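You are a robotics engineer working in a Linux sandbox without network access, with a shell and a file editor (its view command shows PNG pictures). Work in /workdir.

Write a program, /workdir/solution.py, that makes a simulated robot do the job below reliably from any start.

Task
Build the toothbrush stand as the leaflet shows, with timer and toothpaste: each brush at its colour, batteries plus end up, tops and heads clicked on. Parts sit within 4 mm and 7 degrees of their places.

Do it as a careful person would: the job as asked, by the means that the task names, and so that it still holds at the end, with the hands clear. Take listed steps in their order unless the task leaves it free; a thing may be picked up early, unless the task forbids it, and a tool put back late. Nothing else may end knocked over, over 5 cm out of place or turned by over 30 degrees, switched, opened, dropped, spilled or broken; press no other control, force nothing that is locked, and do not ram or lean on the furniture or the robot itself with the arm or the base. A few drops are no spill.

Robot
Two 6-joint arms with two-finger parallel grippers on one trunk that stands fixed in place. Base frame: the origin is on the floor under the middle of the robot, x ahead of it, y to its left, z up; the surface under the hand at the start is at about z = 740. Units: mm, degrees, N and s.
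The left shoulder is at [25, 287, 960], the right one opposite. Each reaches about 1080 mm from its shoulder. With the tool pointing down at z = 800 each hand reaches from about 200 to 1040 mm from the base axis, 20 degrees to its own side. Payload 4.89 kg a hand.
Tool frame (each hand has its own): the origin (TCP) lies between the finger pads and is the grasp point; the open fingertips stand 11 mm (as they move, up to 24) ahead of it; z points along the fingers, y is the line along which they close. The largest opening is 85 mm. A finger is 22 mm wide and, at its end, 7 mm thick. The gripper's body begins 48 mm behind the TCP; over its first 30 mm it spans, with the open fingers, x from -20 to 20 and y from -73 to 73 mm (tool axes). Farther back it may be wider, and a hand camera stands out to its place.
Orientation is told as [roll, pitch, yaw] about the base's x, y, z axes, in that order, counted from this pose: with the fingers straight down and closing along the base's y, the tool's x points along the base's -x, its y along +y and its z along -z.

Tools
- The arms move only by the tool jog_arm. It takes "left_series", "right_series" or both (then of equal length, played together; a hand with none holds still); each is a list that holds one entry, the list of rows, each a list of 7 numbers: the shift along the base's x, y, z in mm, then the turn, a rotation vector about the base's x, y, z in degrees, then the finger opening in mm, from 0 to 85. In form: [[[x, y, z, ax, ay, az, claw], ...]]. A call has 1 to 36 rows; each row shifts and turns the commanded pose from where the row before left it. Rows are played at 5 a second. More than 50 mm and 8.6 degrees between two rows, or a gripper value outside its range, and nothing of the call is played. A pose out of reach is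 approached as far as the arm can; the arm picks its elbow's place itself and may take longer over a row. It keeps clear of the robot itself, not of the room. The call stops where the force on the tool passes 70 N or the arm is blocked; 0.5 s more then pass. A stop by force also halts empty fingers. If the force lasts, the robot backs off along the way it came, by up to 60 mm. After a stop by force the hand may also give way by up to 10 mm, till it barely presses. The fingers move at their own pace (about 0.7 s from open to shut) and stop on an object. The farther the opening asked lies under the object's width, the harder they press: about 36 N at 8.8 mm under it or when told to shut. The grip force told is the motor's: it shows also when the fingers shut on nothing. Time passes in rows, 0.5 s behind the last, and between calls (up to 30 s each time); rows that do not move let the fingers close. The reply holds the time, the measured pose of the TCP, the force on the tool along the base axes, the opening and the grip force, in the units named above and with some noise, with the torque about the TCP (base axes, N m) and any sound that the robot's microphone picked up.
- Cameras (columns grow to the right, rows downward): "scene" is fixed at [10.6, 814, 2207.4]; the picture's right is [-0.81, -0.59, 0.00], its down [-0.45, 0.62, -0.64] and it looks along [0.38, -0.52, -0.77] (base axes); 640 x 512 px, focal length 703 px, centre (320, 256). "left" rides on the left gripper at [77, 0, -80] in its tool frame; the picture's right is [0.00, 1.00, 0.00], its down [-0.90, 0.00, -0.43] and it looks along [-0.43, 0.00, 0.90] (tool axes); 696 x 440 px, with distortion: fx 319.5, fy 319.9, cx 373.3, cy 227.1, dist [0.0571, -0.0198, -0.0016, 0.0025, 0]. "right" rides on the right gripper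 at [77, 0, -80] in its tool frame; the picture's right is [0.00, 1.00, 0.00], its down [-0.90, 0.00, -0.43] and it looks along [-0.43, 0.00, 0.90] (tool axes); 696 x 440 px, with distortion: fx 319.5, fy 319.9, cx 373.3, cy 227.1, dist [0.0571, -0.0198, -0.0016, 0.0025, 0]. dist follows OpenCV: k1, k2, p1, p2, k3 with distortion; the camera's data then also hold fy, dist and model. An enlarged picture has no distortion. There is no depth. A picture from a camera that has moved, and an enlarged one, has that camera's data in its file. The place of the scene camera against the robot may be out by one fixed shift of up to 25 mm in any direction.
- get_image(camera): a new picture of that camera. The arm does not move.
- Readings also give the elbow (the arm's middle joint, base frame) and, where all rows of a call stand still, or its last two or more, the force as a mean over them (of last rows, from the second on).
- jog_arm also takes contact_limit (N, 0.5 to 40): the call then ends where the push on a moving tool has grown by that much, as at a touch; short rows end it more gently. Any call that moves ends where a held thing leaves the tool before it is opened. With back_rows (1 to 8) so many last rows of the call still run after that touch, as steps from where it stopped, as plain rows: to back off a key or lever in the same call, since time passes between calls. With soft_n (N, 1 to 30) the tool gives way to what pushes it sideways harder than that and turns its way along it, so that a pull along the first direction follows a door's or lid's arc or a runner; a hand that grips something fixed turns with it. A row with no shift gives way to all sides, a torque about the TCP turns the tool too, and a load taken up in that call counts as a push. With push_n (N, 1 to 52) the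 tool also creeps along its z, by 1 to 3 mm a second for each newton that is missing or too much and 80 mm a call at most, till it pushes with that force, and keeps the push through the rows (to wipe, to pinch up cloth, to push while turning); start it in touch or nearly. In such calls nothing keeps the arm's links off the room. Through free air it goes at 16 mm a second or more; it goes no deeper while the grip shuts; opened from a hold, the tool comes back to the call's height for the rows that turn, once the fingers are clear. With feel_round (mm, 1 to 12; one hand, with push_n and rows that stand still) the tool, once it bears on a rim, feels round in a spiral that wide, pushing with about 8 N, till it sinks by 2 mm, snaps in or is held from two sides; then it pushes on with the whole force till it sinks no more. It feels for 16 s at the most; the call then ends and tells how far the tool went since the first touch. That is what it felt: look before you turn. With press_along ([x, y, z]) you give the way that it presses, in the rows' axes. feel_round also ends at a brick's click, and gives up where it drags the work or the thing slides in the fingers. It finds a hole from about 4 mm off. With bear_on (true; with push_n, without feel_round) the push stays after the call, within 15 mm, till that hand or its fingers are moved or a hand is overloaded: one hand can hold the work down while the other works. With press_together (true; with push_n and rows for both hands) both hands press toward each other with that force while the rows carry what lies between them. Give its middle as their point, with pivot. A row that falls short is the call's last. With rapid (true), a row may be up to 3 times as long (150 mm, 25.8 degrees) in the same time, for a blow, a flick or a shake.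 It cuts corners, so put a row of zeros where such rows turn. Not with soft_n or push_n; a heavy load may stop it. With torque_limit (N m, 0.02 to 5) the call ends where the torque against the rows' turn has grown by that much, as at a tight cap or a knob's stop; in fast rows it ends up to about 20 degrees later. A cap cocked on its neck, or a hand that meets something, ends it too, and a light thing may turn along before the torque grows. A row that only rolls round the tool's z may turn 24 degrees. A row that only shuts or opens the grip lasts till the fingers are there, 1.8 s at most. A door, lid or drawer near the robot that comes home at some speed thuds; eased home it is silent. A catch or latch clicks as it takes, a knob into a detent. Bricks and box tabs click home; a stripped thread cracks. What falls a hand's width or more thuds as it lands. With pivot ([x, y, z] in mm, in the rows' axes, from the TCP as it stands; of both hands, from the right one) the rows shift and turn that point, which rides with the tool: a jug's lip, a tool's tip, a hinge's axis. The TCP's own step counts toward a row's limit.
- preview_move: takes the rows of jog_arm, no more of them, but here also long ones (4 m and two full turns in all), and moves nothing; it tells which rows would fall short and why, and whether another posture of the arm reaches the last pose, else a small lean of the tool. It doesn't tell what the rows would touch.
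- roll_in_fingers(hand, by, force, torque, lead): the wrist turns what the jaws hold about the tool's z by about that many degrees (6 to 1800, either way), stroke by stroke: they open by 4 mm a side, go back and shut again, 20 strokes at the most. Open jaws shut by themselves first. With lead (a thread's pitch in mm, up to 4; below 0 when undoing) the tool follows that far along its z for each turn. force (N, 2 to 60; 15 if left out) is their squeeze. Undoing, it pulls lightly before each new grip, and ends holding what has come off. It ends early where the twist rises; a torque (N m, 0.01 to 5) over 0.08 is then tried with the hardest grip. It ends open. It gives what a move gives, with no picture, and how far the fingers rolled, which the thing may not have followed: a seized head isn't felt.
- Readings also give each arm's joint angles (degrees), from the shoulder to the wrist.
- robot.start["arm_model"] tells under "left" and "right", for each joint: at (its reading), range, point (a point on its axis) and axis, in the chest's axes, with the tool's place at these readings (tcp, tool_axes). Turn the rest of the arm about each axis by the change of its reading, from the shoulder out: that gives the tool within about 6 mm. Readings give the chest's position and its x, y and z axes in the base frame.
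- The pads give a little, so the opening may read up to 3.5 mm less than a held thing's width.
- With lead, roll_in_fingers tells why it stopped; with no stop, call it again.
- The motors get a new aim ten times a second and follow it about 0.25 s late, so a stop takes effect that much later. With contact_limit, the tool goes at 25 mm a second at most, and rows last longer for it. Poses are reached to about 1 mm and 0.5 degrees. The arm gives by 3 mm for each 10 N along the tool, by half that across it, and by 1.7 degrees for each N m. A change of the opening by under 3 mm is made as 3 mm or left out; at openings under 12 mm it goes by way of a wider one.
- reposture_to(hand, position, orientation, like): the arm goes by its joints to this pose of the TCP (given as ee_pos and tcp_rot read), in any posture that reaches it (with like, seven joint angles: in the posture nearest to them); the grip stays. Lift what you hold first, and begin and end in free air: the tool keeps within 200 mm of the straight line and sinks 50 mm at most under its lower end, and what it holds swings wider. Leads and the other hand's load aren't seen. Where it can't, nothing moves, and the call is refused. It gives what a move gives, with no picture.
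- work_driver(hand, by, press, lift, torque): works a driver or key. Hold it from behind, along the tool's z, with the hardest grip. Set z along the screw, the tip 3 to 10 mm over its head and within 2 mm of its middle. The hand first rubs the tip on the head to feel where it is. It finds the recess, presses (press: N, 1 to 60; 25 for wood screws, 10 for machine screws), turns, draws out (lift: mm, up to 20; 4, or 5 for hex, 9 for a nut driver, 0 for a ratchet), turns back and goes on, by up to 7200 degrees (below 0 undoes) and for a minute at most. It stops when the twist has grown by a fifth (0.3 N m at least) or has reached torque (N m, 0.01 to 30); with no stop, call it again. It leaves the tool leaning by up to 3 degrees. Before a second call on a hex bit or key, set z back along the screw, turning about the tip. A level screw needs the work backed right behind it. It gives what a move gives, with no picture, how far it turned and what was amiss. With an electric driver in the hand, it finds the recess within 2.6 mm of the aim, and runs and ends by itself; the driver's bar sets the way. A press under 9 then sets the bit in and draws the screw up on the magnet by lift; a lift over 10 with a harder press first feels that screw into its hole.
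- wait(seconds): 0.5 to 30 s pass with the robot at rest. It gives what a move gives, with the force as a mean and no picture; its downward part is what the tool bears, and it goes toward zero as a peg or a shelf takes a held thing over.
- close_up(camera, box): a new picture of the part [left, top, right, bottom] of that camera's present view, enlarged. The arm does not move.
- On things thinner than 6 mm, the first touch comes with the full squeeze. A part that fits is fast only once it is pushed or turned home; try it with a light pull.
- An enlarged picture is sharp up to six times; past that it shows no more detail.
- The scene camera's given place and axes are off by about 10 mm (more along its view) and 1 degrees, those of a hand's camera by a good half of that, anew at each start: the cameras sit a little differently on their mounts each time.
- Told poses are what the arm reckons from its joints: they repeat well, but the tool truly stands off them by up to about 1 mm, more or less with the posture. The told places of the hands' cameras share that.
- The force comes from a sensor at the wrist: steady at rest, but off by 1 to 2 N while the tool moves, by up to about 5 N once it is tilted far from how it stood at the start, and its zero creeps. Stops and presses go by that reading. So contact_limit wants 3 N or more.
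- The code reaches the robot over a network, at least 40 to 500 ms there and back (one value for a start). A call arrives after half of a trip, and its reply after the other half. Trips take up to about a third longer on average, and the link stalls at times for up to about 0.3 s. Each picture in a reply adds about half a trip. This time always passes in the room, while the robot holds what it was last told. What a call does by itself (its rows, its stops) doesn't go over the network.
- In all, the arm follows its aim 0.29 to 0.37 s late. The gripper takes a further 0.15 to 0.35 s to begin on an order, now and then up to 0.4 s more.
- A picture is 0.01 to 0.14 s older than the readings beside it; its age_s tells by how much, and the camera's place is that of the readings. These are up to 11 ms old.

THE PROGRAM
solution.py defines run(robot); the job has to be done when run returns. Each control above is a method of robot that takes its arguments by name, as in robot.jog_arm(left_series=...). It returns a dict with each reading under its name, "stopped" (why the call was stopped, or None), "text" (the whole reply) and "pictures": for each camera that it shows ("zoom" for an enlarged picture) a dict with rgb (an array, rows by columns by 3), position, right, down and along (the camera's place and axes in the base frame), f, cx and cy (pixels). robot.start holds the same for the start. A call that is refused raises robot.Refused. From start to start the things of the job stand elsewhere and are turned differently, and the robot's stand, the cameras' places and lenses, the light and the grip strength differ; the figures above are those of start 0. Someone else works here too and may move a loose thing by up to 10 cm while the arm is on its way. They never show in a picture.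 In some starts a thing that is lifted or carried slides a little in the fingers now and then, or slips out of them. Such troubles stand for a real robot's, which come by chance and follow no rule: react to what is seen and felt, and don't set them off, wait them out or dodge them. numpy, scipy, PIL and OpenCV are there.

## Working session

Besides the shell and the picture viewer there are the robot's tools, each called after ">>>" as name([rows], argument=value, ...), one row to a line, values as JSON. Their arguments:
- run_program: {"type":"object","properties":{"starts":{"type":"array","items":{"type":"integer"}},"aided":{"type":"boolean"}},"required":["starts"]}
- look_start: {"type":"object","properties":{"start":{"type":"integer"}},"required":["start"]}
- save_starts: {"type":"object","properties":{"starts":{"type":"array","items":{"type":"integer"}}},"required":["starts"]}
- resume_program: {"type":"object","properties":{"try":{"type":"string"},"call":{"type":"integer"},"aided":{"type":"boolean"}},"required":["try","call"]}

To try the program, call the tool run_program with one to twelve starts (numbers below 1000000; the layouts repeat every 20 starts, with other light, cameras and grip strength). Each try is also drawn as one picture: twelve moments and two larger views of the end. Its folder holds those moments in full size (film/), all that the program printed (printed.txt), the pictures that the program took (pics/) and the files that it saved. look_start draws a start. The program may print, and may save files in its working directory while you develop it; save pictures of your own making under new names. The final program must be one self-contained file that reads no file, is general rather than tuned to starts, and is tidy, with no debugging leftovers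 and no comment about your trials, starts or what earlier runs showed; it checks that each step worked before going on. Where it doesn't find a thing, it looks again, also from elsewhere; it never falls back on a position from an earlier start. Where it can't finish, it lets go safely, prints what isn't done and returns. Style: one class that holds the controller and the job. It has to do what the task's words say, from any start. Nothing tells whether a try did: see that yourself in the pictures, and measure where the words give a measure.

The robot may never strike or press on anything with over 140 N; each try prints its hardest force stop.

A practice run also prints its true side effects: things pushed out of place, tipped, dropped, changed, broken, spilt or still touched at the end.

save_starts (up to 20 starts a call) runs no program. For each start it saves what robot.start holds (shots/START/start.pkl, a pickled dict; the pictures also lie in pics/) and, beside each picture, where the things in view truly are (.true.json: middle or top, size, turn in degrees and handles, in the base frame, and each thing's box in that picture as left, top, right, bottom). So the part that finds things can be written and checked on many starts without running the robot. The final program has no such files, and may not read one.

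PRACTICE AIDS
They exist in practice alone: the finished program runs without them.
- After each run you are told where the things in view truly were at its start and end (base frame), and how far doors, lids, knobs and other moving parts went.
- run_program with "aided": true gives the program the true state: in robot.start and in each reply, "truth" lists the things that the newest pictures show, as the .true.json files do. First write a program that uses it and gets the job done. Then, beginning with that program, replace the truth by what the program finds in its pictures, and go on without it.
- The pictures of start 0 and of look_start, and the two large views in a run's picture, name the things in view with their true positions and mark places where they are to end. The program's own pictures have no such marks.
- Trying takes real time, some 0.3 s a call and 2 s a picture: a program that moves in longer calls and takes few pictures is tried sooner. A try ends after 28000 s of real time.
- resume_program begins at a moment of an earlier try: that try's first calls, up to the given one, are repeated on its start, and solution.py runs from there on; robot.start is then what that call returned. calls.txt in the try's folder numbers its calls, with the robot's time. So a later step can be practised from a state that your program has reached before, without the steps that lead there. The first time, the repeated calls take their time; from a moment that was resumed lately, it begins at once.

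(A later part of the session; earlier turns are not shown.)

```bash
cd /workdir; cat dev/p4_job.py
```

```text
    # ------------------------------------------------------------ finding things

    def survey(self):
        """Finds the stand, calibrates both cameras on it, and then finds everything else."""
        for offset in SCAN_OFFSETS:
            views = self.scan(offset)
            for camera in self.cameras.values():
                camera.grey = table_grey([view for view in views if view.camera is camera])
            score, self.stand.pose = search_stand(views)
            if score > 0.6:
                break
        else:
            raise Trouble("the stand was not found")
        self.map_room(views)
        self.calibrate_camera(views)
        close_views = self.look_at_rack(views)
        self.use("left")
        self.calibrate_camera(views)
        self.map_room(views)
        self.search(views + close_views, self.parts, tumbled=False)
        if all(part.pose is not None for part in self.parts):
            self.scenery = views

    def map_room(self, views):
        """Finds the table's outline and what must be left alone: the leaflet, the boards and the book."""
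        self.table_outline = search_table(views)
        foot = search_leaflet(views, [self.stand, moved(self.liner, search_liner(views)[1])])[1]
        leaflet = apply(foot, grid(np.linspace(0, 300, 21), np.linspace(-220, 220, 31)) @ LEAFLET_AXES)
        boards, books = (search_patches(views, colour, self.table_outline) for colour in ("wood", "red"))
        self.fixtures = np.vstack([leaflet, *boards, *books])
        margin = grid([-12, 12], [-12, 12], [-18, 4])
        self.decoys = [leaflet] + [(book[:, None] + margin).reshape(-1, 3) for book in books]

    def look_at_rack(self, views):
        """Close pictures of the heads, whose colours are too small to tell from high up."""
        rack = search_rack(views, self.table_outline)
        square = wrap(2 * (bearing(rack[:3, 0]) + 90)) / 2
        self.use(self.hands_for(rack[:3, 3])[0])
        extent = apply(rack, grid([-85, 85], [-20, 20], [0, 75]))
        return [view for side in (-20, 20) for view in
                self.look_at(apply(rack, [0, 0, 25]), 265, [(square + side, 10), (square + side / 2, 0)], extent)]

    def hands_for(self, place):
        """Both hands, the one on that side first."""
        return HANDS if place[1] > self.stand.pose[1, 3] - 60 else HANDS[::-1]

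    def search(self, views, wanted, tumbled=True):
        """Looks for these parts in the pictures, once all that known things explain is taken out."""
        erase(views, COLOURS, apply(self.stand.pose, grid([-92, 92], [-42, -22], [5, 26])))
        for decoy in self.decoys:
            erase(views, HUES, decoy)
        for part in wanted:
            part.pose = None
        for thing in self.things():
            explain(views, thing)
        for part in wanted:
            score, pose = search_liner(views) if part is self.liner else search_part(
                views, part, self.things(), rest_poses(part.kind, tumbled), self.table_outline, self.scenery, tumbled)
            if score > FOUND:
                part.pose = pose
                explain(views, part)

    def seek(self, part):
        """Looks for a part that is not where it was: around that place first, then over the whole table."""
        if part.pose is not None:
            place = np.r_[middle(part)[:2], TABLE + 20]
            views = self.look_around(place, 340)
            doubted = {index: other.pose for index, other in enumerate(self.parts)
                       if other is not part and other is not self.liner and not other.fitted
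                       and other.pose is not None and np.linalg.norm(middle(other) - place) < 180
                       and judge(views, moved(other, other.pose), self.things(other, part)) < FOUND}
            self.search(views, [other for index, other in enumerate(self.parts) if other is part or index in doubted])
            for index, pose in doubted.items():
                if self.parts[index].pose is None:
                    self.parts[index].pose = pose
        for offset in SCAN_OFFSETS:
            if part.pose is None:
                views = self.scan(offset)
                views += self.look_at_rack(views) if part.kind == "head" else []
                self.search(views, [other for other in self.parts if other.pose is None])
        if part.pose is None:
            raise Trouble("it was not found")

    def seek_stand(self):
        """Finds the stand anew, and moves with it what has been fitted."""
        views = self.look_around(middle(self.stand), 400)
        score, pose = search_stand(views)
        stand = moved(self.stand, pose)
        if score > 0.5 and fit_edges(views, stand, [3, 3, 0.5, 0.01, 0.01, 1.5], others=self.things(self.stand)) > 0.4:
            change = stand.pose @ inverse(self.stand.pose)
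            for thing in [self.stand, *(part for part in self.parts if part.fitted)]:
                thing.pose = change @ thing.pose

    def confirm(self, part):
        """Measures a standing part from close above, and makes sure that it is still about where it was."""
        view, others = self.look(), self.things(part)
        if part is not self.liner:
            climb([view], part, others)
        spread = [2, 2, 0.01, 0.01, 0.01, 0.01 if part.model.is_round else 4]
        for reach in (5.0 if part is self.liner else 3.0, 2.0):
            share = fit_edges([view], part, spread, others=others, reach=reach)
        if share < 0.45:
            raise Trouble("it is not where it was seen")

    # ------------------------------------------------------------ picking up

    def take(self, part):
        """Gets a part into a hand, upright and held from above."""
        for _ in range(3):
            if lean(part.pose) > 12:
                self.stand_up(part)
        hand, aim, self.opening = self.plan_grasp(part)
        self.use(hand)
        self.travel(np.r_[aim[:2], max(TABLE + 155, aim[2] + 70), aim[3:]])
        self.confirm(part)
        hand, aim, opening = self.plan_grasp(part)
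        self.use(hand)
        self.grasp(part, aim, opening, part.model.height - part.handling.tips + 8)

    def plan_grasp(self, part):
        """The hand, aim and opening that take a standing part from above, if possible so that it can be fitted."""
        handling, plans = part.handling, []
        place = apply(part.pose, [0, 0, handling.tips + fingertip(handling.width)])
        facing = bearing(part.pose[:3, 0]) + (90 if part.kind == "head" else 0)
        choices = [range(0, 360, 15)] if part.model.is_round else [[facing], [facing + 180]]
        for hand, margin in itertools.product(self.hands_for(place), MARGINS):
            for yaws in choices:
                room, aim = self.choose_aim(hand, [np.r_[place, yaw, 0.0] for yaw in yaws], handling.width + margin,
                                            self.obstacles(part), middle(part))
                if room > 0.5:
                    there = self.plan_fit(hand, part, inverse(tool_pose(aim)) @ part.pose)
                    merit = min(room, 4) - (10 if there is None else 0.001 * abs(there[3] - aim[3]))
                    plans.append((merit, hand, aim, handling.width + margin))
            if any(plan[0] > 3 for plan in plans):
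                break
        if not plans:
            raise Trouble("there is no room to take it")
        return max(plans, key=lambda plan: plan[0])[1:]

    def grasp(self, part, aim, opening, above):
        """Sinks the last way to the aim with care, shuts the fingers and makes sure of the part's width."""
        self.opening = opening
        self.travel(aim + [0, 0, above, 0, 0])
        self.settle(tool_pose(aim + [0, 0, above, 0, 0]), 0.7)
        if self.feel_down(stairs(aim[2] + above, aim[2], 5.0), 2 * TOUCH):
            raise Trouble("the fingers met something")
        width = width_between(part, tool_pose(aim))
        self.set_opening(max(0.0, width - part.handling.bite))
        if abs(self.gap() - width) > 3.5:
            message = f"the fingers closed to {self.gap():.0f} mm"
            self.set_opening(opening)
            raise Trouble(message)
        self.held, self.width, self.grip = part, self.gap(), inverse(self.tool()) @ part.pose

    def release(self, margin):
        """Opens the fingers and lifts them clear of the part."""
        part, self.held = self.held, None
        part.pose = self.tool() @ self.grip
        self.set_opening(self.width + margin)
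        self.rise(cloud(part)[:, 2].max() + fingertip(self.opening) + 25 - self.height())

    def stand_up(self, part):
        """Takes a toppled part with the hand tilted one way and sets it on its foot with the hand tilted the other.

        Where there is no room for that, it only lays the part down in the open.
        """
        views = self.look_around(middle(part), 240, cloud(part))
        if judge(views, part, self.things(part), free=True) < FOUND:
            raise Trouble("it is not where it was seen")
        for hand, upright in itertools.product(self.hands_for(middle(part)), (True, False)):
            for aim, opening in self.pinches(hand, part, upright, self.obstacles(part)):
                if self.plan_set_down(hand, part, inverse(tool_pose(aim)) @ part.pose, upright) is not None:
                    self.use(hand)
                    self.grasp(part, aim, opening, 30.0)
                    self.set_down(upright)
                    return
        raise Trouble("there is no room to take it")

    def pinches(self, hand, part, upright, obstacles):
        """Aims and openings with room to pinch a toppled part; if upright, those that allow to stand it up."""
        heading, length = bearing(part.pose[:3, 2]), part.model.height
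        ways = [(22, 0, heading + (0 if tilt < 0 else 180), tilt) for tilt in (-45, 45, 35)]
        if not upright:
            ways = [(along, 0, heading + side, tilt) for tilt in (0, -20, -40)
                    for along in (22, length / 2, 10, 0.7 * length) for side in (0, 180)]
            ways += [(length / 2, aside, heading + side, 0) for aside in (0, 7, -7) for side in (90, -90) if length < 60]
        for margin, (along, aside, yaw, tilt) in itertools.product(MARGINS[:2 - upright], ways):
            spot = apply(part.pose, [0, 0, along]) - [0, 0, part.model.rows[0, 1] - 2.5]
            spot[2] = max(spot[2], TABLE + 2.5)
            width = part.handling.width
            for _ in range(2):
                corner = [11 * np.sign(tilt) + aside, 0, fingertip(width)]
                aim = np.r_[spot - apply(tool_pose([0, 0, 0, yaw, tilt]), corner), yaw, tilt]
                width = width_between(part, tool_pose(aim))
            room, aim = self.choose_aim(hand, [aim], width + margin, obstacles)
            if room > (5 if upright else 1):
                yield aim, width + margin

    def plan_set_down(self, hand, part, grip, upright):
        """The aim that stands or lays a part, held with this grip, on a free spot near its last place, or None."""
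        obstacles, last = self.obstacles(part), middle(part)
        spots = [np.r_[last[:2] + step, TABLE] for step in grid(*[np.arange(-300.0, 301, 25)] * 2)]
        spots = np.array([spot for spot in spots if within(self.table_outline, spot, 70.0)])
        space = np.array([np.linalg.norm(obstacles[:, :2] - spot[:2], axis=1).min() for spot in spots])
        wanted = part.model.rows[:, 1].max() + (60 if upright else 120)
        merit = np.minimum(space, wanted) - 0.15 * np.linalg.norm(spots - last, axis=1)
        rest = (turn(y=-lean(part.pose)) @ turn(z=-bearing(part.pose[:3, 2])) @ shift(*-part.pose[:3, 3]) @ part.pose)
        rest = rest if upright else shift(z=part.model.rows[0, 1]) @ turn(y=90 + DROOPS.get(part.kind, 0)) @ rest
        for spot in spots[np.argsort(-merit)[:45:3]]:
            rests = [moved(part, shift(*spot) @ turn(z=yaw) @ rest) for yaw in range(0, 360, 30)]
            poses = [trial.pose @ inverse(grip) for trial in rests if box_free(trial, obstacles)
                     and (upright or any(self.pinches(hand, trial, True, obstacles)))]
            room, aim = self.choose_aim(hand, [np.r_[pose[:3, 3], tool_angles(pose)] for pose in poses],
                                        width_between(part, part.pose @ inverse(grip)) + MARGINS[0], obstacles)
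            if room > 8:
                return aim
        return None

    def set_down(self, upright):
        """Stands or lays the held part on a free spot of the table and lets go."""
        part = self.held
        part.pose = self.tool() @ self.grip
        aim = self.plan_set_down(self.hand, part, self.grip, upright)
        if aim is None:
            raise Trouble("there is no room to set it down")
        self.travel(aim + [0, 0, 50 if upright else 25, 0, 0])
        if upright and self.measure_grip(self.look(apply(self.tool() @ self.grip, part.model.cloud))):
            pose = self.tool() @ self.grip
            self.settle(self.tool_for(shift(*pose[:2, 3], TABLE + 10) @ turn(z=bearing(pose[:3, 0]))), 3.0)
        self.feel_down(stairs(self.height(), aim[2] - 15, 1.5), TOUCH)
        self.release(MARGINS[0])
        if upright:
            part.pose = shift(*part.pose[:2, 3], TABLE) @ turn(z=bearing(part.pose[:3, 0]))

    # ------------------------------------------------------------ fitting

    def goal(self, part):
        """Where a part belongs, upright, by where its host was last seen."""
        entry = apply(part.host.pose @ part.seat, [0, 0, part.handling.depth])
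        return shift(*entry) @ shift(z=-part.handling.depth) @ turn(z=bearing(self.stand.pose[:3, 0]))

    def tool_for(self, goal):
        """The tool's pose, as near as may be to its present one, that holds the part at a goal."""
        return max((goal @ turn(z=spin) @ inverse(self.grip) for spin in spins(self.held, 1)),
                   key=lambda pose: np.sum(pose[:3, :3] * self.tool()[:3, :3]))

    def plan_fit(self, hand, part, grip):
        """The roomiest aim at which a hand with this grip can let go of a part in its place, or None."""
        handling, goal = part.handling, self.goal(part)
        poses = [shift(z=handling.drop) @ goal @ turn(z=spin) @ inverse(grip) for spin in spins(part, 15)]
        return self.choose_aim(hand, [np.r_[pose[:3, 3], tool_angles(pose)] for pose in poses], handling.width + 10,
                               self.obstacles(part, part.host), apply(goal, [0, 0, handling.depth + 5]))[1]

    def measure_grip(self, view):
        """Measures how the held part sits in the fingers, where it may have slid; tells whether it is seen."""
        part, tool, results = self.held, self.tool(), []
        spin, expected, pads = 0.01 if part.model.is_round else 1.0, tool @ self.grip, tool @ shift(z=12)
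        for slide in (0, 2, 5, 8, 12, 16):
            seen = moved(part, shift(z=-slide) @ expected)
            spread = [2, 1, 2.5, 0.15, 3, spin] if slide else [1.5, 1, 0.5, 0.15, 1, spin]
            share = fit_edges([view], seen, spread, pads, reach=4.0 if slide else 3.0)
            results.append((share + (0 if slide else 0.04), seen.pose))
        share, pose = max(results, key=lambda result: result[0])
        if lean(pose @ inverse(expected)) < 2:
            pose = advance(expected, difference(pose, expected) * [1, 1, 1, 0, 0, 1])
        if share > 0.4:
            self.grip = inverse(tool) @ pose
        return share > 0.4

    def measure_both(self, part):
        """Holds the part over its place, and measures it and its host in one picture."""
        handling, host = part.handling, part.host
        aim = self.plan_fit(self.hand, part, self.grip)
        if aim is None:
            raise Trouble("there is no room for the hand at its place")
        hovers = [aim + [0, 0, handling.depth - handling.drop + 30 + 0.5 * handling.tips, 0, 0]]
        if part is self.liner:
            hovers = [np.r_[apply(tool_pose(aim), [0, side * (70 + up / 4), -38 - up]), aim[3:]]
                      for up in (0, 40, 80, 120) for side in (1, -1)]
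        self.travel(next((hover for hover in hovers if self.room_at([hover]) > 10), hovers[-1]))
        entry = apply(self.goal(part), circle(handling.depth, 24)[:, :3])
        below_fingers = apply(self.tool() @ self.grip, part.model.cloud[part.model.cloud[:, 2] < handling.tips])
        view = self.look(None if host is self.stand else np.vstack([entry, below_fingers]))
        if not self.measure_grip(view):
            raise Trouble("it is not seen in the fingers")
        seen = moved(host, host.pose)
        spread = [1.5, 1.5, 0.01, 0.01, 0.01, 0.01] if host.model.is_round else [1.5, 1.5, 0.3, 0.01, 0.01, 0.7]
        if fit_edges([view], seen, spread, others=[moved(part, self.tool() @ self.grip), *self.things(host)]) < 0.45:
            self.seek_stand()
            raise Trouble("its place is not where it was seen")
        host.pose = seen.pose

    def insert(self, part):
        """Lowers the held part into its place by touch, and pushes on where it is tight or has to click."""
        handling, seated = part.handling, self.tool_for(self.goal(part))
        rim, end = seated[2, 3] + handling.depth, seated[2, 3] + handling.drop
        self.settle(shift(z=handling.depth + 5) @ seated, 0.4)
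        self.clicked = False
        self.feel_down(stairs(rim + 5, rim - 4, 1.0) + stairs(rim - 4, end + 6, 1.5 if handling.clicks else 5.0)
                       + stairs(end + 6, end - (0 if handling.drop else 3), 1.5), 2 * TOUCH)
        if self.height() > rim - 3.5:
            raise Trouble("it met the rim")
        if handling.clicks or self.height() > end + 2.5:
            self.feel_down(stairs(self.height(), end - (25 if handling.clicks else 12), 2.0), FIRM)
        if self.height() > end + 3.5 and not self.clicked:
            raise Trouble("it did not go in")

    def press_home(self, part):
        """Feels with the fingertips how deep a part sits, and presses it if it is too high or has to click."""
        opening, level = (6.0, 65.0) if part.kind == "top" else (0.0, part.model.height)
        place = apply(self.goal(part), [0, 0, level + fingertip(opening)])
        aim = self.choose_aim(self.hand, [np.r_[place, self.angles[0] + yaw, 0.0] for yaw in range(0, 360, 30)],
                              opening, self.obstacles(part, part.host))[1]
        if aim is None:
            raise Trouble("there is no room to press it home")
        self.opening = opening
        self.settle(tool_pose(aim + [0, 0, 25, 0, 0]), 1.0)
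        touched = self.feel_down(stairs(place[2] + 25, place[2] + 10, 4.0) + stairs(place[2] + 10, place[2] - 6, 1.5), TOUCH)
        if touched and (part.handling.clicks or self.height() > place[2] + 2):
            self.follow([self.command] * 12, push_n=50)
        miss = self.height() - place[2]
        self.follow(straight(self.command, shift(z=55) @ self.command))
        self.command = self.tool()
        if not touched or abs(miss) > 3.5:
            raise Trouble("it does not sit in its place")

    def is_in_place(self, views, part):
        """Whether the pictures show a part in its place; if so, its pose is measured there."""
        seen = moved(part, self.goal(part))
        spread = [1, 1, 0.01, 0.01, 0.01, 0.01 if part.model.is_round else 2]
        share = fit_edges(views, seen, spread, others=self.things(part))
        miss = difference(seen.pose, self.goal(part))
        if share < 0.45 or np.linalg.norm(miss[:3]) > 3.5 or abs(miss[5]) > 6:
            return False
        part.pose = seen.pose
        return True

    def fit(self, part):
        """Puts the held part in its place, lets go, and checks that it is there."""
        self.measure_both(part)
        self.insert(part)
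        self.release(10.0)
        if part.handling.drop or (part.handling.clicks and not self.clicked):
            self.press_home(part)
        if not self.is_in_place([self.look(None if part is self.liner else cloud(part))], part):
            raise Trouble("it is not seen in its place")

    def has_landed_in_place(self, part):
        """Whether a part that got away near its place is in that place after all; it is then pressed home."""
        placed = moved(part, self.goal(part))
        if part.pose is None or np.linalg.norm((middle(part) - middle(placed))[:2]) > 30:
            return False
        if not self.is_in_place(self.look_around(middle(placed), 300, cloud(placed)), part):
            return False
        if part.handling.drop or part.handling.clicks:
            self.press_home(part)
        return True

    # ------------------------------------------------------------ the whole job

    def place(self, part):
        """Brings a part to its place, trying anew after each trouble."""
        tries_in_hand = 0
        for attempt in range(ATTEMPTS):
            try:
                if tries_in_hand == 2 and self.held or self.held and lean(self.grip) < 160:
                    self.set_down(lean(self.tool() @ self.grip) < 45)
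                if not self.held:
                    if attempt and self.has_landed_in_place(part):
                        break
                    if attempt or part.pose is None:
                        self.seek(part)
                    tries_in_hand = 0
                    self.take(part)
                tries_in_hand += 1
                self.fit(part)
                break
            except Trouble as trouble:
                print(f"{name(part)}: {trouble}")
                self.back_off()
        else:
            raise Trouble(f"{name(part)} could not be fitted")
        part.fitted = True

    def back_off(self):
        """Lifts the hand away from whatever stopped it."""
        with contextlib.suppress(Trouble):
            self.command = self.tool()
            self.rise(min(50.0, max(0.0, TABLE + 280 - self.height())))

    def inspect(self):
        """Looks at the finished stand; marks as not fitted what is not seen in its place."""
        whole = np.vstack([cloud(part) for part in self.parts])
        views = self.look_around(whole.mean(0), 380, whole)
        for part in self.parts:
            if part.kind in ("head", "timer", "paste") and not self.is_in_place(views, part):
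                part.fitted = self.has_landed_in_place(part)

    def let_go(self):
        """Puts down what is still held and takes the hand out of the way."""
        with contextlib.suppress(Trouble, self.robot.Refused):
            if self.held:
                self.set_down(lean(self.tool() @ self.grip) < 45)
        with contextlib.suppress(Trouble, self.robot.Refused):
            self.travel(PARKED[self.hand])

    def build(self):
        try:
            if self.table_outline is None:
                self.survey()
            for _ in range(2):
                for part in self.parts:
                    if not part.fitted:
                        self.place(part)
                self.inspect()
                if all(part.fitted for part in self.parts):
                    break
        except (Trouble, self.robot.Refused) as trouble:
            print(f"Stopped: {trouble}")
        self.let_go()
        missing = [name(part) for part in self.parts if not part.fitted]
        print(f"Not done: {', '.join(missing)}" if missing else "The stand is complete.")


def run(robot):
    StandBuilder(robot).build()
```

```bash
cd /workdir; cat dev/p1_models.py; cat dev/hooks.py
```

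```text
"""Build the toothbrush stand that the leaflet shows, with two arms and their hand cameras.

Parts are found by matching coloured models to survey pictures and measured by fitting the
models' edges to close-ups. Each is measured again in the fingers, fitted by touch and checked.
Units are mm, degrees and N. A pose is a 4 x 4 matrix. A part's frame has its origin in the
middle of its foot and z up; the stand's x runs from red to blue and its dots face -y.
"""
import contextlib
import itertools
import re
from types import SimpleNamespace

import cv2
import numpy as np
from scipy.interpolate import interp1d
from scipy.optimize import least_squares
from scipy.spatial.transform import Rotation

HANDS = ("left", "right")
COLOURS = ("red", "yellow", "green", "blue")
SLOTS = dict(zip(COLOURS, (-82.5, -27.5, 27.5, 82.5)))
HUES = {"red": (3, 9), "orange": (22, 5.5), "wood": (31, 7), "yellow": (47, 8), "green": (120, 28),
        "teal": (176, 17), "blue": (216, 14), "purple": (265, 22)}
TABLE = 740.0
RACK_HEIGHT = 12.0
DOT_Y = -29.55
CAMERA_PLACE = np.array([77.0, 0.0, -80.0])
CAMERA_AXES = np.array([[0.0, -0.9027, -0.4303], [1.0, 0.0, 0.0], [0.0, -0.4303, 0.9027]])
TOOL_DOWN = np.diag([-1.0, 1.0, -1.0, 1.0])
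OPEN, ROOMY = 85.0, 15.0
MARGINS = (16.0, 8.0)  # how much wider than a part the fingers open to take it: if there is room, and if not
JOINT_MARGINS = np.array([8, 8, 0, 15, 8, 8, 3])
ARM_RADII = np.array([80] * 7 + [50])  # along the forearm, at the wrist and at the flange
ROW_SHIFT, ROW_TURN = 46.0, 8.0
RUN_UP = np.array([3, 3, 6, 0, 0, 1.5])
TOUCH, FIRM = 4.0, 40.0
FOUND = 0.22
ATTEMPTS = 10
SCAN_OFFSETS = (0.0, -70.0, 70.0)
PARKED = {"left": np.array([480.0, 520.0, 1100.0, 0.0, 0.0]), "right": np.array([480.0, -520.0, 1100.0, 0.0, 0.0])}
SURVEY = {"left": [(460, 60), (670, 60), (670, 360), (460, 360)],
          "right": [(460, -460), (670, -460), (670, -200), (460, -200)]}
CALIBRATION = [(0, 290, -80, -15), (-50, 270, -10, -42), (50, 270, 0, -5), (0, 290, 80, -15), (50, 250, 30, -30),
               (-40, 330, 0, -20)]  # place along the stand, distance, yaw, tilt
# By kind: the fingertips' height on the part, its width there, how far under its width the fingers are
# sent, and the way from first meeting its host to its seat. A battery drops the last of that way.
HANDLING = {kind: SimpleNamespace(tips=tips, width=width, bite=bite, depth=depth, drop=7.5 * (kind == "battery"),
                                  clicks=kind in ("top", "head"))
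            for kind, (tips, width, bite, depth) in {
                "liner": (21.5, 40, OPEN, 20), "barrel": (30, 23, OPEN, 28), "battery": (32, 14.2, OPEN, 38),
                "top": (16, 23, OPEN, 20), "head": (48, 10.5, OPEN, 18), "timer": (60, 25, 6, 20),
                "paste": (105, 7, 7, 20)}.items()}
DROOPS = {"top": 1.0, "head": 1.0, "paste": 7.5}  # how far a lying part's axis dips
LEAFLET_AXES = np.array([[0.492, 0.0, 0.870], [0.0, 1.0, 0.0]])
RAY_STEPS = np.r_[0.8, 1.5, 2.5, np.arange(4.0, 130.0, 3.5)]


# ---------------------------------------------------------------- geometry

def shift(x=0.0, y=0.0, z=0.0):
    pose = np.eye(4)
    pose[:3, 3] = x, y, z
    return pose


def turn(x=0.0, y=0.0, z=0.0):
    """The pose that turns by this rotation vector."""
    pose = np.eye(4)
    pose[:3, :3] = cv2.Rodrigues(np.radians([x, y, z]))[0]
    return pose


def twist(six):
    return shift(*six[:3]) @ turn(*six[3:])


def difference(goal, pose):
    """The shift and the rotation vector, in the base's axes, that take a pose to the goal."""
    rotation = Rotation.from_matrix(goal[:3, :3] @ pose[:3, :3].T)
    return np.r_[goal[:3, 3] - pose[:3, 3], rotation.as_rotvec(degrees=True)]


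def advance(pose, six):
    return shift(*pose[:3, 3] + six[:3]) @ turn(*six[3:]) @ shift(*-pose[:3, 3]) @ pose


def inverse(pose):
    return np.linalg.inv(pose)


def apply(pose, points):
    return np.asarray(points, float) @ pose[:3, :3].T + pose[:3, 3]


def unit(vectors):
    return vectors / np.maximum(np.linalg.norm(vectors, axis=-1, keepdims=True), 1e-9)


def wrap(angle):
    return (angle + 180.0) % 360.0 - 180.0


def bearing(vector):
    return float(np.degrees(np.arctan2(vector[1], vector[0])))


def lean(pose):
    """The angle between a pose's z and the vertical."""
    return float(np.degrees(np.arccos(np.clip(pose[2, 2], -1.0, 1.0))))


def tool_pose(aim):
    """The pose of an aim: x, y, z, the yaw that the camera looks toward, and the fingers' tilt to that side."""
    return shift(*aim[:3]) @ turn(z=aim[3]) @ turn(y=-aim[4]) @ TOOL_DOWN


def tool_angles(pose):
    return np.array([bearing(pose[:3, 1]) - 90, np.degrees(np.arctan2(-pose[2, 0], -pose[2, 2]))])


def eased(rows):
    """Shares of a way that takes so many rows at full speed, with a soft start and end."""
    time = np.linspace(0, 1, int(np.ceil(1.5 * rows + 0.8)) + 1)[1:]
    return time ** 2 * (3 - 2 * time)


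def stairs(start, end, step):
    """Heights from below the start down to the end, at most a step apart."""
    return list(np.linspace(start, end, int(np.ceil(max(start - end, 0) / step)) + 1)[1:])


def straight(start, goal):
    """The poses, a row each, of the straight way to a goal."""
    way = difference(goal, start)
    rows = max(np.linalg.norm(way[:3]) / ROW_SHIFT, np.linalg.norm(way[3:]) / ROW_TURN)
    return [advance(start, share * way) for share in eased(rows)]


def grid(*axes):
    return np.array(list(itertools.product(*axes)), float)


def ramp(values, low, high):
    return np.clip((values - low) / (high - low), 0.0, 1.0)


# ---------------------------------------------------------------- models

def circle(z, radius, x=0.0, y=0.0, count=40):
    """Points of a level circle, each followed by its tangent."""
    angle = (np.arange(count) + 0.5) * 2 * np.pi / count
    cos, sin = np.cos(angle), np.sin(angle)
    return np.c_[x + radius * cos, y + radius * sin, z + 0 * cos, -sin, cos, 0 * cos]


def line(start, end, count):
    """Points of a straight edge, each followed by its tangent."""
    start, end = np.array(start, float), np.array(end, float)
    along = (np.arange(count)[:, None] + 0.5) / count
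    return np.c_[start + along * (end - start), np.tile(unit(end - start), (count, 1))]


def rectangle(z, half_x, half_y, corner=3.0):
    sides = []
    for side in (-1, 1):
        sides.append(line([corner - half_x, side * half_y, z], [half_x - corner, side * half_y, z], 40))
        sides.append(line([side * half_x, corner - half_y, z], [side * half_x, half_y - corner, z], 14))
    return np.vstack(sides)


def section(z, half_x, paint, half_y=None, y=0.0, power=2.0):
    """A level cut through a part, a superellipse; its paint holds up to the next cut."""
    return (z, half_x, half_x if half_y is None else half_y, y, power), paint


def loft(sections, edges, *marks):
    """A part's model: surface samples, sharp edges, and the middles of its coloured marks."""
    rows = np.array([row for row, _ in sections], float)
    paints = [paint for _, paint in sections]
    closed = np.vstack([rows[0] * [1, 0, 0, 1, 1], rows, rows[-1] * [1, 0, 0, 1, 1]])
    angle = (np.arange(48) + 0.5) * np.pi / 24
    cos, sin = np.cos(angle), np.sin(angle)

    def ring(z, half_x, half_y, y, power):
        scale = (np.abs(cos) ** power + np.abs(sin) ** power) ** (-1 / power)
        return np.c_[half_x * scale * cos, y + half_y * scale * sin, z + 0 * cos]

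    points, rises, labels = [], [], []
    for low, high, paint in zip(closed, closed[1:], paints[:1] + paints):
        low, high = ring(*low), ring(*high)
        count = int(np.ceil(np.linalg.norm(high - low, axis=1).max() / 2.5))
        for step in range(count):
            points.append(low + (step + 0.5) / count * (high - low))
            rises.append((high - low) / count)
            labels.append(paint)
    points, rises = np.array(points), np.array(rises)
    faces = np.cross(np.roll(points, -1, 1) - np.roll(points, 1, 1), rises) / 2
    return SimpleNamespace(
        rows=rows, height=rows[-1, 0], points=points, rises=unit(rises), faces=faces,
        paints=np.repeat(np.array(labels)[:, None], len(angle), 1), edges=np.vstack(edges),
        cloud=np.vstack([points[::2, ::4].reshape(-1, 3), points[-1, :1]]),
        marks=np.array(marks, float), is_round=bool(np.all(rows[:, 1] == rows[:, 2])))


def slab(half_x, half_y, height, edges):
    """The model of a box, which is measured by the sharp edges of its top alone."""
    xs, ys = (np.linspace(-half, half, int(half / 4) + 1) for half in (half_x, half_y))
    return SimpleNamespace(
        rows=np.array([[z, half_x, half_y, 0.0, 30.0] for z in (0.0, height)]), height=height,
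        points=None, edges=np.vstack(edges), cloud=grid(xs, ys, [0, height / 2, height]), is_round=False)


MODELS = {
    "stand": slab(175, 40, 26, [rectangle(26, 110.5, 20.55), circle(26, 13.95, -143), circle(26, 17.55, 143)]
                  + [circle(26, 5.57, x, DOT_Y, 24) for x in SLOTS.values()]),
    "liner": slab(110, 20, 32, [rectangle(31.3, 109.6, 19.6, 6)]
                  + [circle(32, 13.15, x) for x in SLOTS.values()]),
    "barrel": loft([section(0, 11.5, "own"), section(50, 11.5, "own"), section(50, 9.25, "own"),
                    section(58, 9.25, "own")],
                   [circle(0.4, 11.3), circle(50, 11.5), circle(58, 9.25), circle(58, 8.1)], (0, 0, 33)),
    "battery": loft([section(0, 7.1, "own"), section(34.5, 7.1, "white"), section(48.7, 7.1, "any"),
                     section(48.7, 2.5, "any"), section(50.3, 2.5, "any")],
                    [circle(0.3, 7.1), circle(34.5, 7.1), circle(48.7, 7.1)], (0, 0, 17)),
    "top": loft([section(0, 11.5, "white"), section(22, 11.5, "own"), section(40, 11.4, "white"),
                 section(57, 9.2, "white"), section(65, 7.0, "white"), section(65, 1.6, "any"),
                 section(82, 1.6, "any"), section(83, 0.8, "any")],
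                [circle(0, 11.5), circle(22, 11.5), circle(40, 11.4), circle(65, 7.0)], (0, 0, 31)),
    "head": loft([section(0, 6.5, "white"), section(2, 6.5, "own"), section(11, 6.5, "white"),
                  section(19, 6.5, "white"), section(30, 4.5, "white"), section(52, 3.7, "white"),
                  section(52, 5.0, "white", 8.5, -3, 6), section(58.5, 5.0, "bristle", 8.5, -3, 6),
                  section(65, 5.0, "white", 8.5, -3, 6), section(72, 5.0, "white", 8.5, -3, 6),
                  section(72, 5.25, "white", 2.5, 3, 4), section(74, 5.0, "white", 2.3, 3, 4)],
                 [circle(0, 6.5), circle(2, 6.5), circle(11, 6.5), line([-4, 5.2, 74], [4, 5.2, 74], 8),
                  line([-4.9, 1, 73.7], [-4.9, 5, 73.7], 4), line([4.9, 1, 73.7], [4.9, 5, 73.7], 4)],
                 (0, 0, 6.5), (0, -7, 62)),
    "timer": loft([section(0, 12.5, "own"), section(12, 12.5, "own"), section(12, 11.7, "any"),
                   section(73, 11.7, "any"), section(73, 12.5, "own"), section(85, 12.5, "own")],
                  [circle(0.4, 12.3), circle(12, 12.5), circle(73, 12.5), circle(84.6, 12.3)], (0, 0, 82)),
    "paste": loft([section(0, 16, "own"), section(20, 16, "any"), section(20, 15.6, "white"),
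                   section(35, 17, "white", 14.1), section(57, 19, "label", 11.2), section(76, 20.6, "white", 8.2),
                   section(113, 24, "white", 1.3), section(120, 24, "white", 1.2, 0, 4)],
                  [circle(0.4, 15.9), circle(20, 15.6)] + [line([-23, y, 120], [23, y, 120], 20) for y in (-1.1, 1.1)],
                  (0, 0, 10), (0, 0, 66)),
}
MODELS["head"].paints[(MODELS["head"].paints == "bristle") & (MODELS["head"].points[..., 1] < 0)] = "own"
MODELS["paste"].paints[(MODELS["paste"].paints == "label") & (abs(MODELS["paste"].points[..., 0]) < 12)] = "own"


def new_thing(kind, colour=None, host=None, seat=None):
    """A thing that has not been found yet; it belongs at the pose seat in the frame of its host."""
    return SimpleNamespace(kind=kind, colour=colour, model=MODELS[kind], handling=HANDLING.get(kind),
                           pose=None, host=host, seat=seat, fitted=False)


def moved(thing, pose):
    return SimpleNamespace(**{**vars(thing), "pose": pose})


def spins(part, step):
    """The turns about its own axis that leave a part the same."""
    return range(0, 360, step if part.model.is_round else 360 if part.kind == "head" else 180)


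def name(part):
    if part.kind == "battery":
        return f"the battery of the {part.host.colour} brush"
    return f"the {part.colour} {part.kind}" if part.colour in COLOURS else f"the {part.kind}"


def inside(thing, points, skin=0.35):
    """Which points lie deeper than the skin within a thing."""
    local, rows = apply(inverse(thing.pose), points), thing.model.rows
    z = local[..., 2]
    half_x, half_y, y, power = (np.interp(z, rows[:, 0], rows[:, k]) for k in range(1, 5))
    across = np.abs(local[..., 0]) / np.maximum(half_x - skin, 0.01)
    deep = np.abs(local[..., 1] - y) / np.maximum(half_y - skin, 0.01)
    within = np.minimum(across, 2) ** power + np.minimum(deep, 2) ** power < 1
    return within & (z > skin) & (z < thing.model.height - skin)


def cloud(thing):
    return apply(thing.pose, thing.model.cloud)


def middle(thing):
    return apply(thing.pose, [0, 0, thing.model.height / 2])


def fingertip(opening):
    """How far the fingertips stand ahead of the TCP; the fingers swing on 57 mm links."""
    return np.sqrt(57.15 ** 2 - (opening / 2 - 6.2) ** 2) - 32.6


def hand_boxes(opening):
    """The hand as boxes (low and high corner) in the tool frame; the first six are the fingers."""
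    tip, gap = fingertip(opening), opening / 2
    finger = [[-11, gap, tip - 38, 11, gap + 7.5, tip], [-9, gap + 7, tip - 42, 9, gap + 13.5, tip - 6],
              [-16, gap + 2, tip - 66, 16, gap + 33, tip - 39]]
    mirrored = [[x0, -y1, z0, x1, -y0, z1] for x0, y0, z0, x1, y1, z1 in finger]
    links = max(56.0, gap + 34)
    body = [[-20, -links, -70, 20, links, -46], [-20, -links - 11, -103, 20, links + 11, -58],
            [-38, -38, -330, 38, 38, -102], [-56, -19, -121, -30, 19, -82], [38, -22, -127, 99, 22, -82]]
    return np.array(finger + mirrored + body, float).reshape(-1, 2, 3)


def width_between(part, tool):
    """A part's width between the pads of a hand at this pose."""
    surface = part.model.cloud if part.model.points is None else part.model.points.reshape(-1, 3)
    x, y, z = apply(inverse(tool) @ part.pose, surface).T
    reached = (np.abs(x) < 11) & (z < fingertip(part.handling.width)) & (z > -14)
    return float(np.ptp(y[reached])) if reached.any() else part.handling.width


def box_gap(boxes, points):
    """The least distance from the points to the boxes."""
    beyond = np.maximum(np.maximum(boxes[:, :1] - points, points - boxes[:, 1:]), 0.0)
    return float(np.sqrt((beyond ** 2).sum(-1).min())) if len(points) else np.inf


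def nearby(points, place):
    return points[np.linalg.norm(points - place, axis=1) < 300]


def box_free(thing, obstacles):
    """Whether the obstacles keep well clear of the box around a thing."""
    box = np.array([[thing.model.cloud.min(0), thing.model.cloud.max(0)]])
    return box_gap(box, apply(inverse(thing.pose), nearby(obstacles, middle(thing)))) > 10


def corners(boxes):
    return np.vstack([grid(*box.T) for box in boxes])


def line_gap(start, end, points):
    """The least distance from the points to a straight stretch."""
    share = np.clip((points - start) @ (end - start) / np.sum((end - start) ** 2), 0, 1)
    return float(np.linalg.norm(points - start - share[:, None] * (end - start), axis=1).min(initial=np.inf))


# ================= dev hooks (not part of the final program)
import pickle as _pk, time as _tm, base64 as _b64, traceback as _tb, zlib as _zl
np.set_printoptions(precision=2, suppress=True, linewidth=220)
_S = SimpleNamespace(b=None, n=0, calls=0, quiet=False)
_OPT = dict(save_views=True, stop_after=None, state=None, verbose=True)
class _Robot:
    def __init__(s, r): s.r = r; s.start = r.start; s.Refused = r.Refused; s.truth = r.start.get('truth')
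    def __getattr__(s, name):
        def call(**kw):
            r = getattr(s.r, name)(**kw); _S.calls += 1
            if r.get('truth'): s.truth = r['truth']
            if name == 'jog_arm' and _OPT['verbose']:
                h = 'left' if 'left_series' in kw else 'right'; rows = np.array(kw[h + '_series'][0])
                opts = {k: v for k, v in kw.items() if not k.endswith('series')}
                known = ('left_', 'right_', 'chest', 'clock', 'left joints', 'right joints', 'stops so far', 'stopped', 'truth')
                extra = ' | '.join(l for l in r['text'].split('\n') if l.strip() and not l.startswith(known))[:200]
                if opts or r['stopped'] or extra or not rows[:, :6].any() or _OPT['verbose'] > 1:
                    print(f"   #{_S.calls} t{r['clock']} {h[0]} n{len(rows)} d{rows[:, :3].sum(0)} {opts or ''} -> {r[h+'_ee_pos']} {r[h+'_tcp_rot']} F{r[h+'_force']} o{r[h+'_opening']}/{r[h+'_gripper_force']}", extra, (r['stopped'] or '')[:95])
            return r
        return call
def _dump(v): return dict(rgb=v.rgb, f=v.focal, cx=v.centre[0] + .5, cy=v.centre[1] + .5, tcp=v.tool[:3, 3], R=v.tool[:3, :3], opening=v.opening, hand=[h for h in HANDS if _S.b.cameras[h] is v.camera][0])
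def _bare(t): return dict(kind=t.kind, colour=t.colour, pose=None if t.pose is None else t.pose.copy())
_fit = fit_edges
def fit_edges(views, thing, spread, pivot=None, others=(), reach=3.0):
    before = _bare(thing); share = _fit(views, thing, spread, pivot, others, reach)
    import sys; who = sys._getframe(1).f_code.co_name
    if who == 'calibrate' or (who == 'judge' and sys._getframe(2).f_code.co_name != 'stand_up') or (who == 'measure_grip' and spread[2] > 1) or (who == 'confirm' and reach > 2) or not views: return share
    v = views[0]; im = np.ascontiguousarray(v.rgb[..., ::-1]).copy()
    for q in project(v, outline(v, thing, others)[0]): cv2.circle(im, tuple(np.round(q * 16).astype(int)), 9, (255, 0, 255), -1, cv2.LINE_AA, 4)
    tag = f"f{_S.n:03d}_{who}_{thing.kind}_{thing.colour}"; _S.n += 1
    cv2.imwrite(tag + '.jpg', im, [1, 92])
    if _OPT['save_views']: _pk.dump(dict(view=_dump(v), mount=v.camera.mount, grey=v.camera.grey, before=before, after=_bare(thing), spread=spread, pivot=pivot, others=[_bare(o) for o in others], reach=reach), open(tag + '.pkl', 'wb'))
    d = difference(thing.pose, before['pose']); tr = ''
    cand = [t for t in _S.b.robot.truth or [] if thing.kind in t['name'] and (thing.colour not in COLOURS or thing.colour in t['name'])]
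    if cand:
        t = min(cand, key=lambda t: np.linalg.norm(middle(thing) - t['centre'])); tr = f"vs truth {middle(thing) - t['centre']} yaw {bearing(thing.pose[:3,0]):.1f}/{t['yaw']} tilt {lean(thing.pose):.1f}/{t['tilt']}"
    print(f"  {tag} share {share:.2f} moved {d} at {thing.pose[:3,3]} {tr}")
    return share
_cal = calibrate
def calibrate(views, stand):
    q = _cal(views, stand); m = difference(views[0].camera.mount, mount_pose(np.zeros(6)))
    print('  calibrate', len(views), 'q %.2f' % q, 'mount', m, 'stand', stand.pose[:3, 3], '%.2f' % bearing(stand.pose[:3, 0])); return q
def _state(b, full=False):
    return dict(cams={h: vars(c) for h, c in b.cameras.items()}, things=[(t.pose, t.fitted) for t in [b.stand, *b.parts]],
                rest={k: v for k, v in vars(b).items() if k not in ('robot', 'readings', 'arms', 'chest', 'cameras', 'stand', 'liner', 'parts', 'held', 'scenery')}, scenery=[_dump(v) for v in b.scenery] if full else [],
                held=[t is b.held for t in b.parts], arms=b.arms, chest=b.chest, pics={h: b.robot.start['pictures'][h] | dict(rgb=np.zeros((440, 696, 0))) for h in HANDS}, calls=_S.calls, n=_S.n, readings={k: v for k, v in b.readings.items() if k.startswith(HANDS + ('chest', 'clock'))})
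def _wrap(name, pre=None, post=None):
    f = getattr(StandBuilder, name)
    def g(s, *a, **k):
        if pre: pre(s, *a, **k)
        r = f(s, *a, **k)
        if post: post(s, r, *a, **k)
        return r
    setattr(StandBuilder, name, g)
def _pre_take(s, part):
    if _OPT['stop_after'] is not None and [p is part for p in s.parts].index(True) > _OPT['stop_after']: raise SystemExit
    print(f"== take {part.kind} {part.colour} call {_S.calls} t {s.readings['clock']} wall {_tm.time() - _S.t0:.0f}")
    _pk.dump(_state(s), open(f'state_{_S.calls}.pkl', 'wb'))
def _pre_search(s, views, wanted, *a, **k):
    if _OPT['save_views']: _pk.dump(dict(views=[_dump(v) for v in views], state=_state(s, True), wanted=[[p is w for p in s.parts].index(True) for w in wanted], truth=s.robot.start.get('truth'), now=s.robot.truth), open(f'search_{_S.calls}.pkl', 'wb'))
def _post_search(s, r, views, wanted, *a, **k):
    print('  found', '; '.join(f"{p.kind[:4]} {(p.colour or '')[:3]} " + ('NONE' if p.pose is None else f"{middle(p)[0]:.0f},{middle(p)[1]:.0f}" + ('L' if lean(p.pose) > 20 else '')) for p in wanted))
def _post_grip(s, r, view):
    print('  grip', r, apply(s.grip, [0, 0, 0]), 'axis', s.grip[:3, 2] * 57.3, 'x', s.grip[:3, 0] * 57.3)
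def _post_insert(s, r, part): print('  INSERT', part.kind, part.colour, 'left %.1f' % (s.height() - s.tool_for(s.goal(part))[2, 3] - part.handling.drop), s.clicked)
_wrap('insert', None, _post_insert)
_wrap('measure_grip', None, _post_grip); _wrap('take', _pre_take); _wrap('search', _pre_search, _post_search)
_place = StandBuilder.place
def _place2(s, part):
    if _OPT.get('only') and [p is part for p in s.parts].index(True) not in _OPT['only']: return True
    return _place(s, part)
StandBuilder.place = _place2
_inspect = StandBuilder.inspect
def _inspect2(s):
    if _OPT.get('only'): raise SystemExit
    _inspect(s)
StandBuilder.inspect = _inspect2
_init = StandBuilder.__init__
def _init2(s, robot):
    st = _OPT['state'] and _pk.loads(_zl.decompress(_b64.b64decode(_OPT['state'])))
    if st: robot.start = {**st['readings'], **robot.start, 'arm_model': st['arms'], 'pictures': {h: p | dict(rgb=np.zeros((440, 696, 3), np.uint8)) for h, p in st['pics'].items()}}
    _init(s, robot); _S.b = s
    if st:
        for h in HANDS: vars(s.cameras[h]).update(st['cams'][h])
        for t, (pose, fitted) in zip([s.stand, *s.parts], st['things']): t.pose, t.fitted = pose, fitted
        vars(s).update(st['rest']); s.held = next((t for t, h in zip(s.parts, st['held']) if h), None); _S.calls, _S.n = st['calls'], st['n']
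StandBuilder.__init__ = _init2
_run = run
def run(robot):
    _S.t0 = _tm.time()
    try: _run(_Robot(robot))
    except SystemExit: print('stopped early')
    except Exception: _tb.print_exc(file=__import__('sys').stdout)
    print('wall', round(_tm.time() - _S.t0), '\n' * 3 + ' ' * 2500)
```

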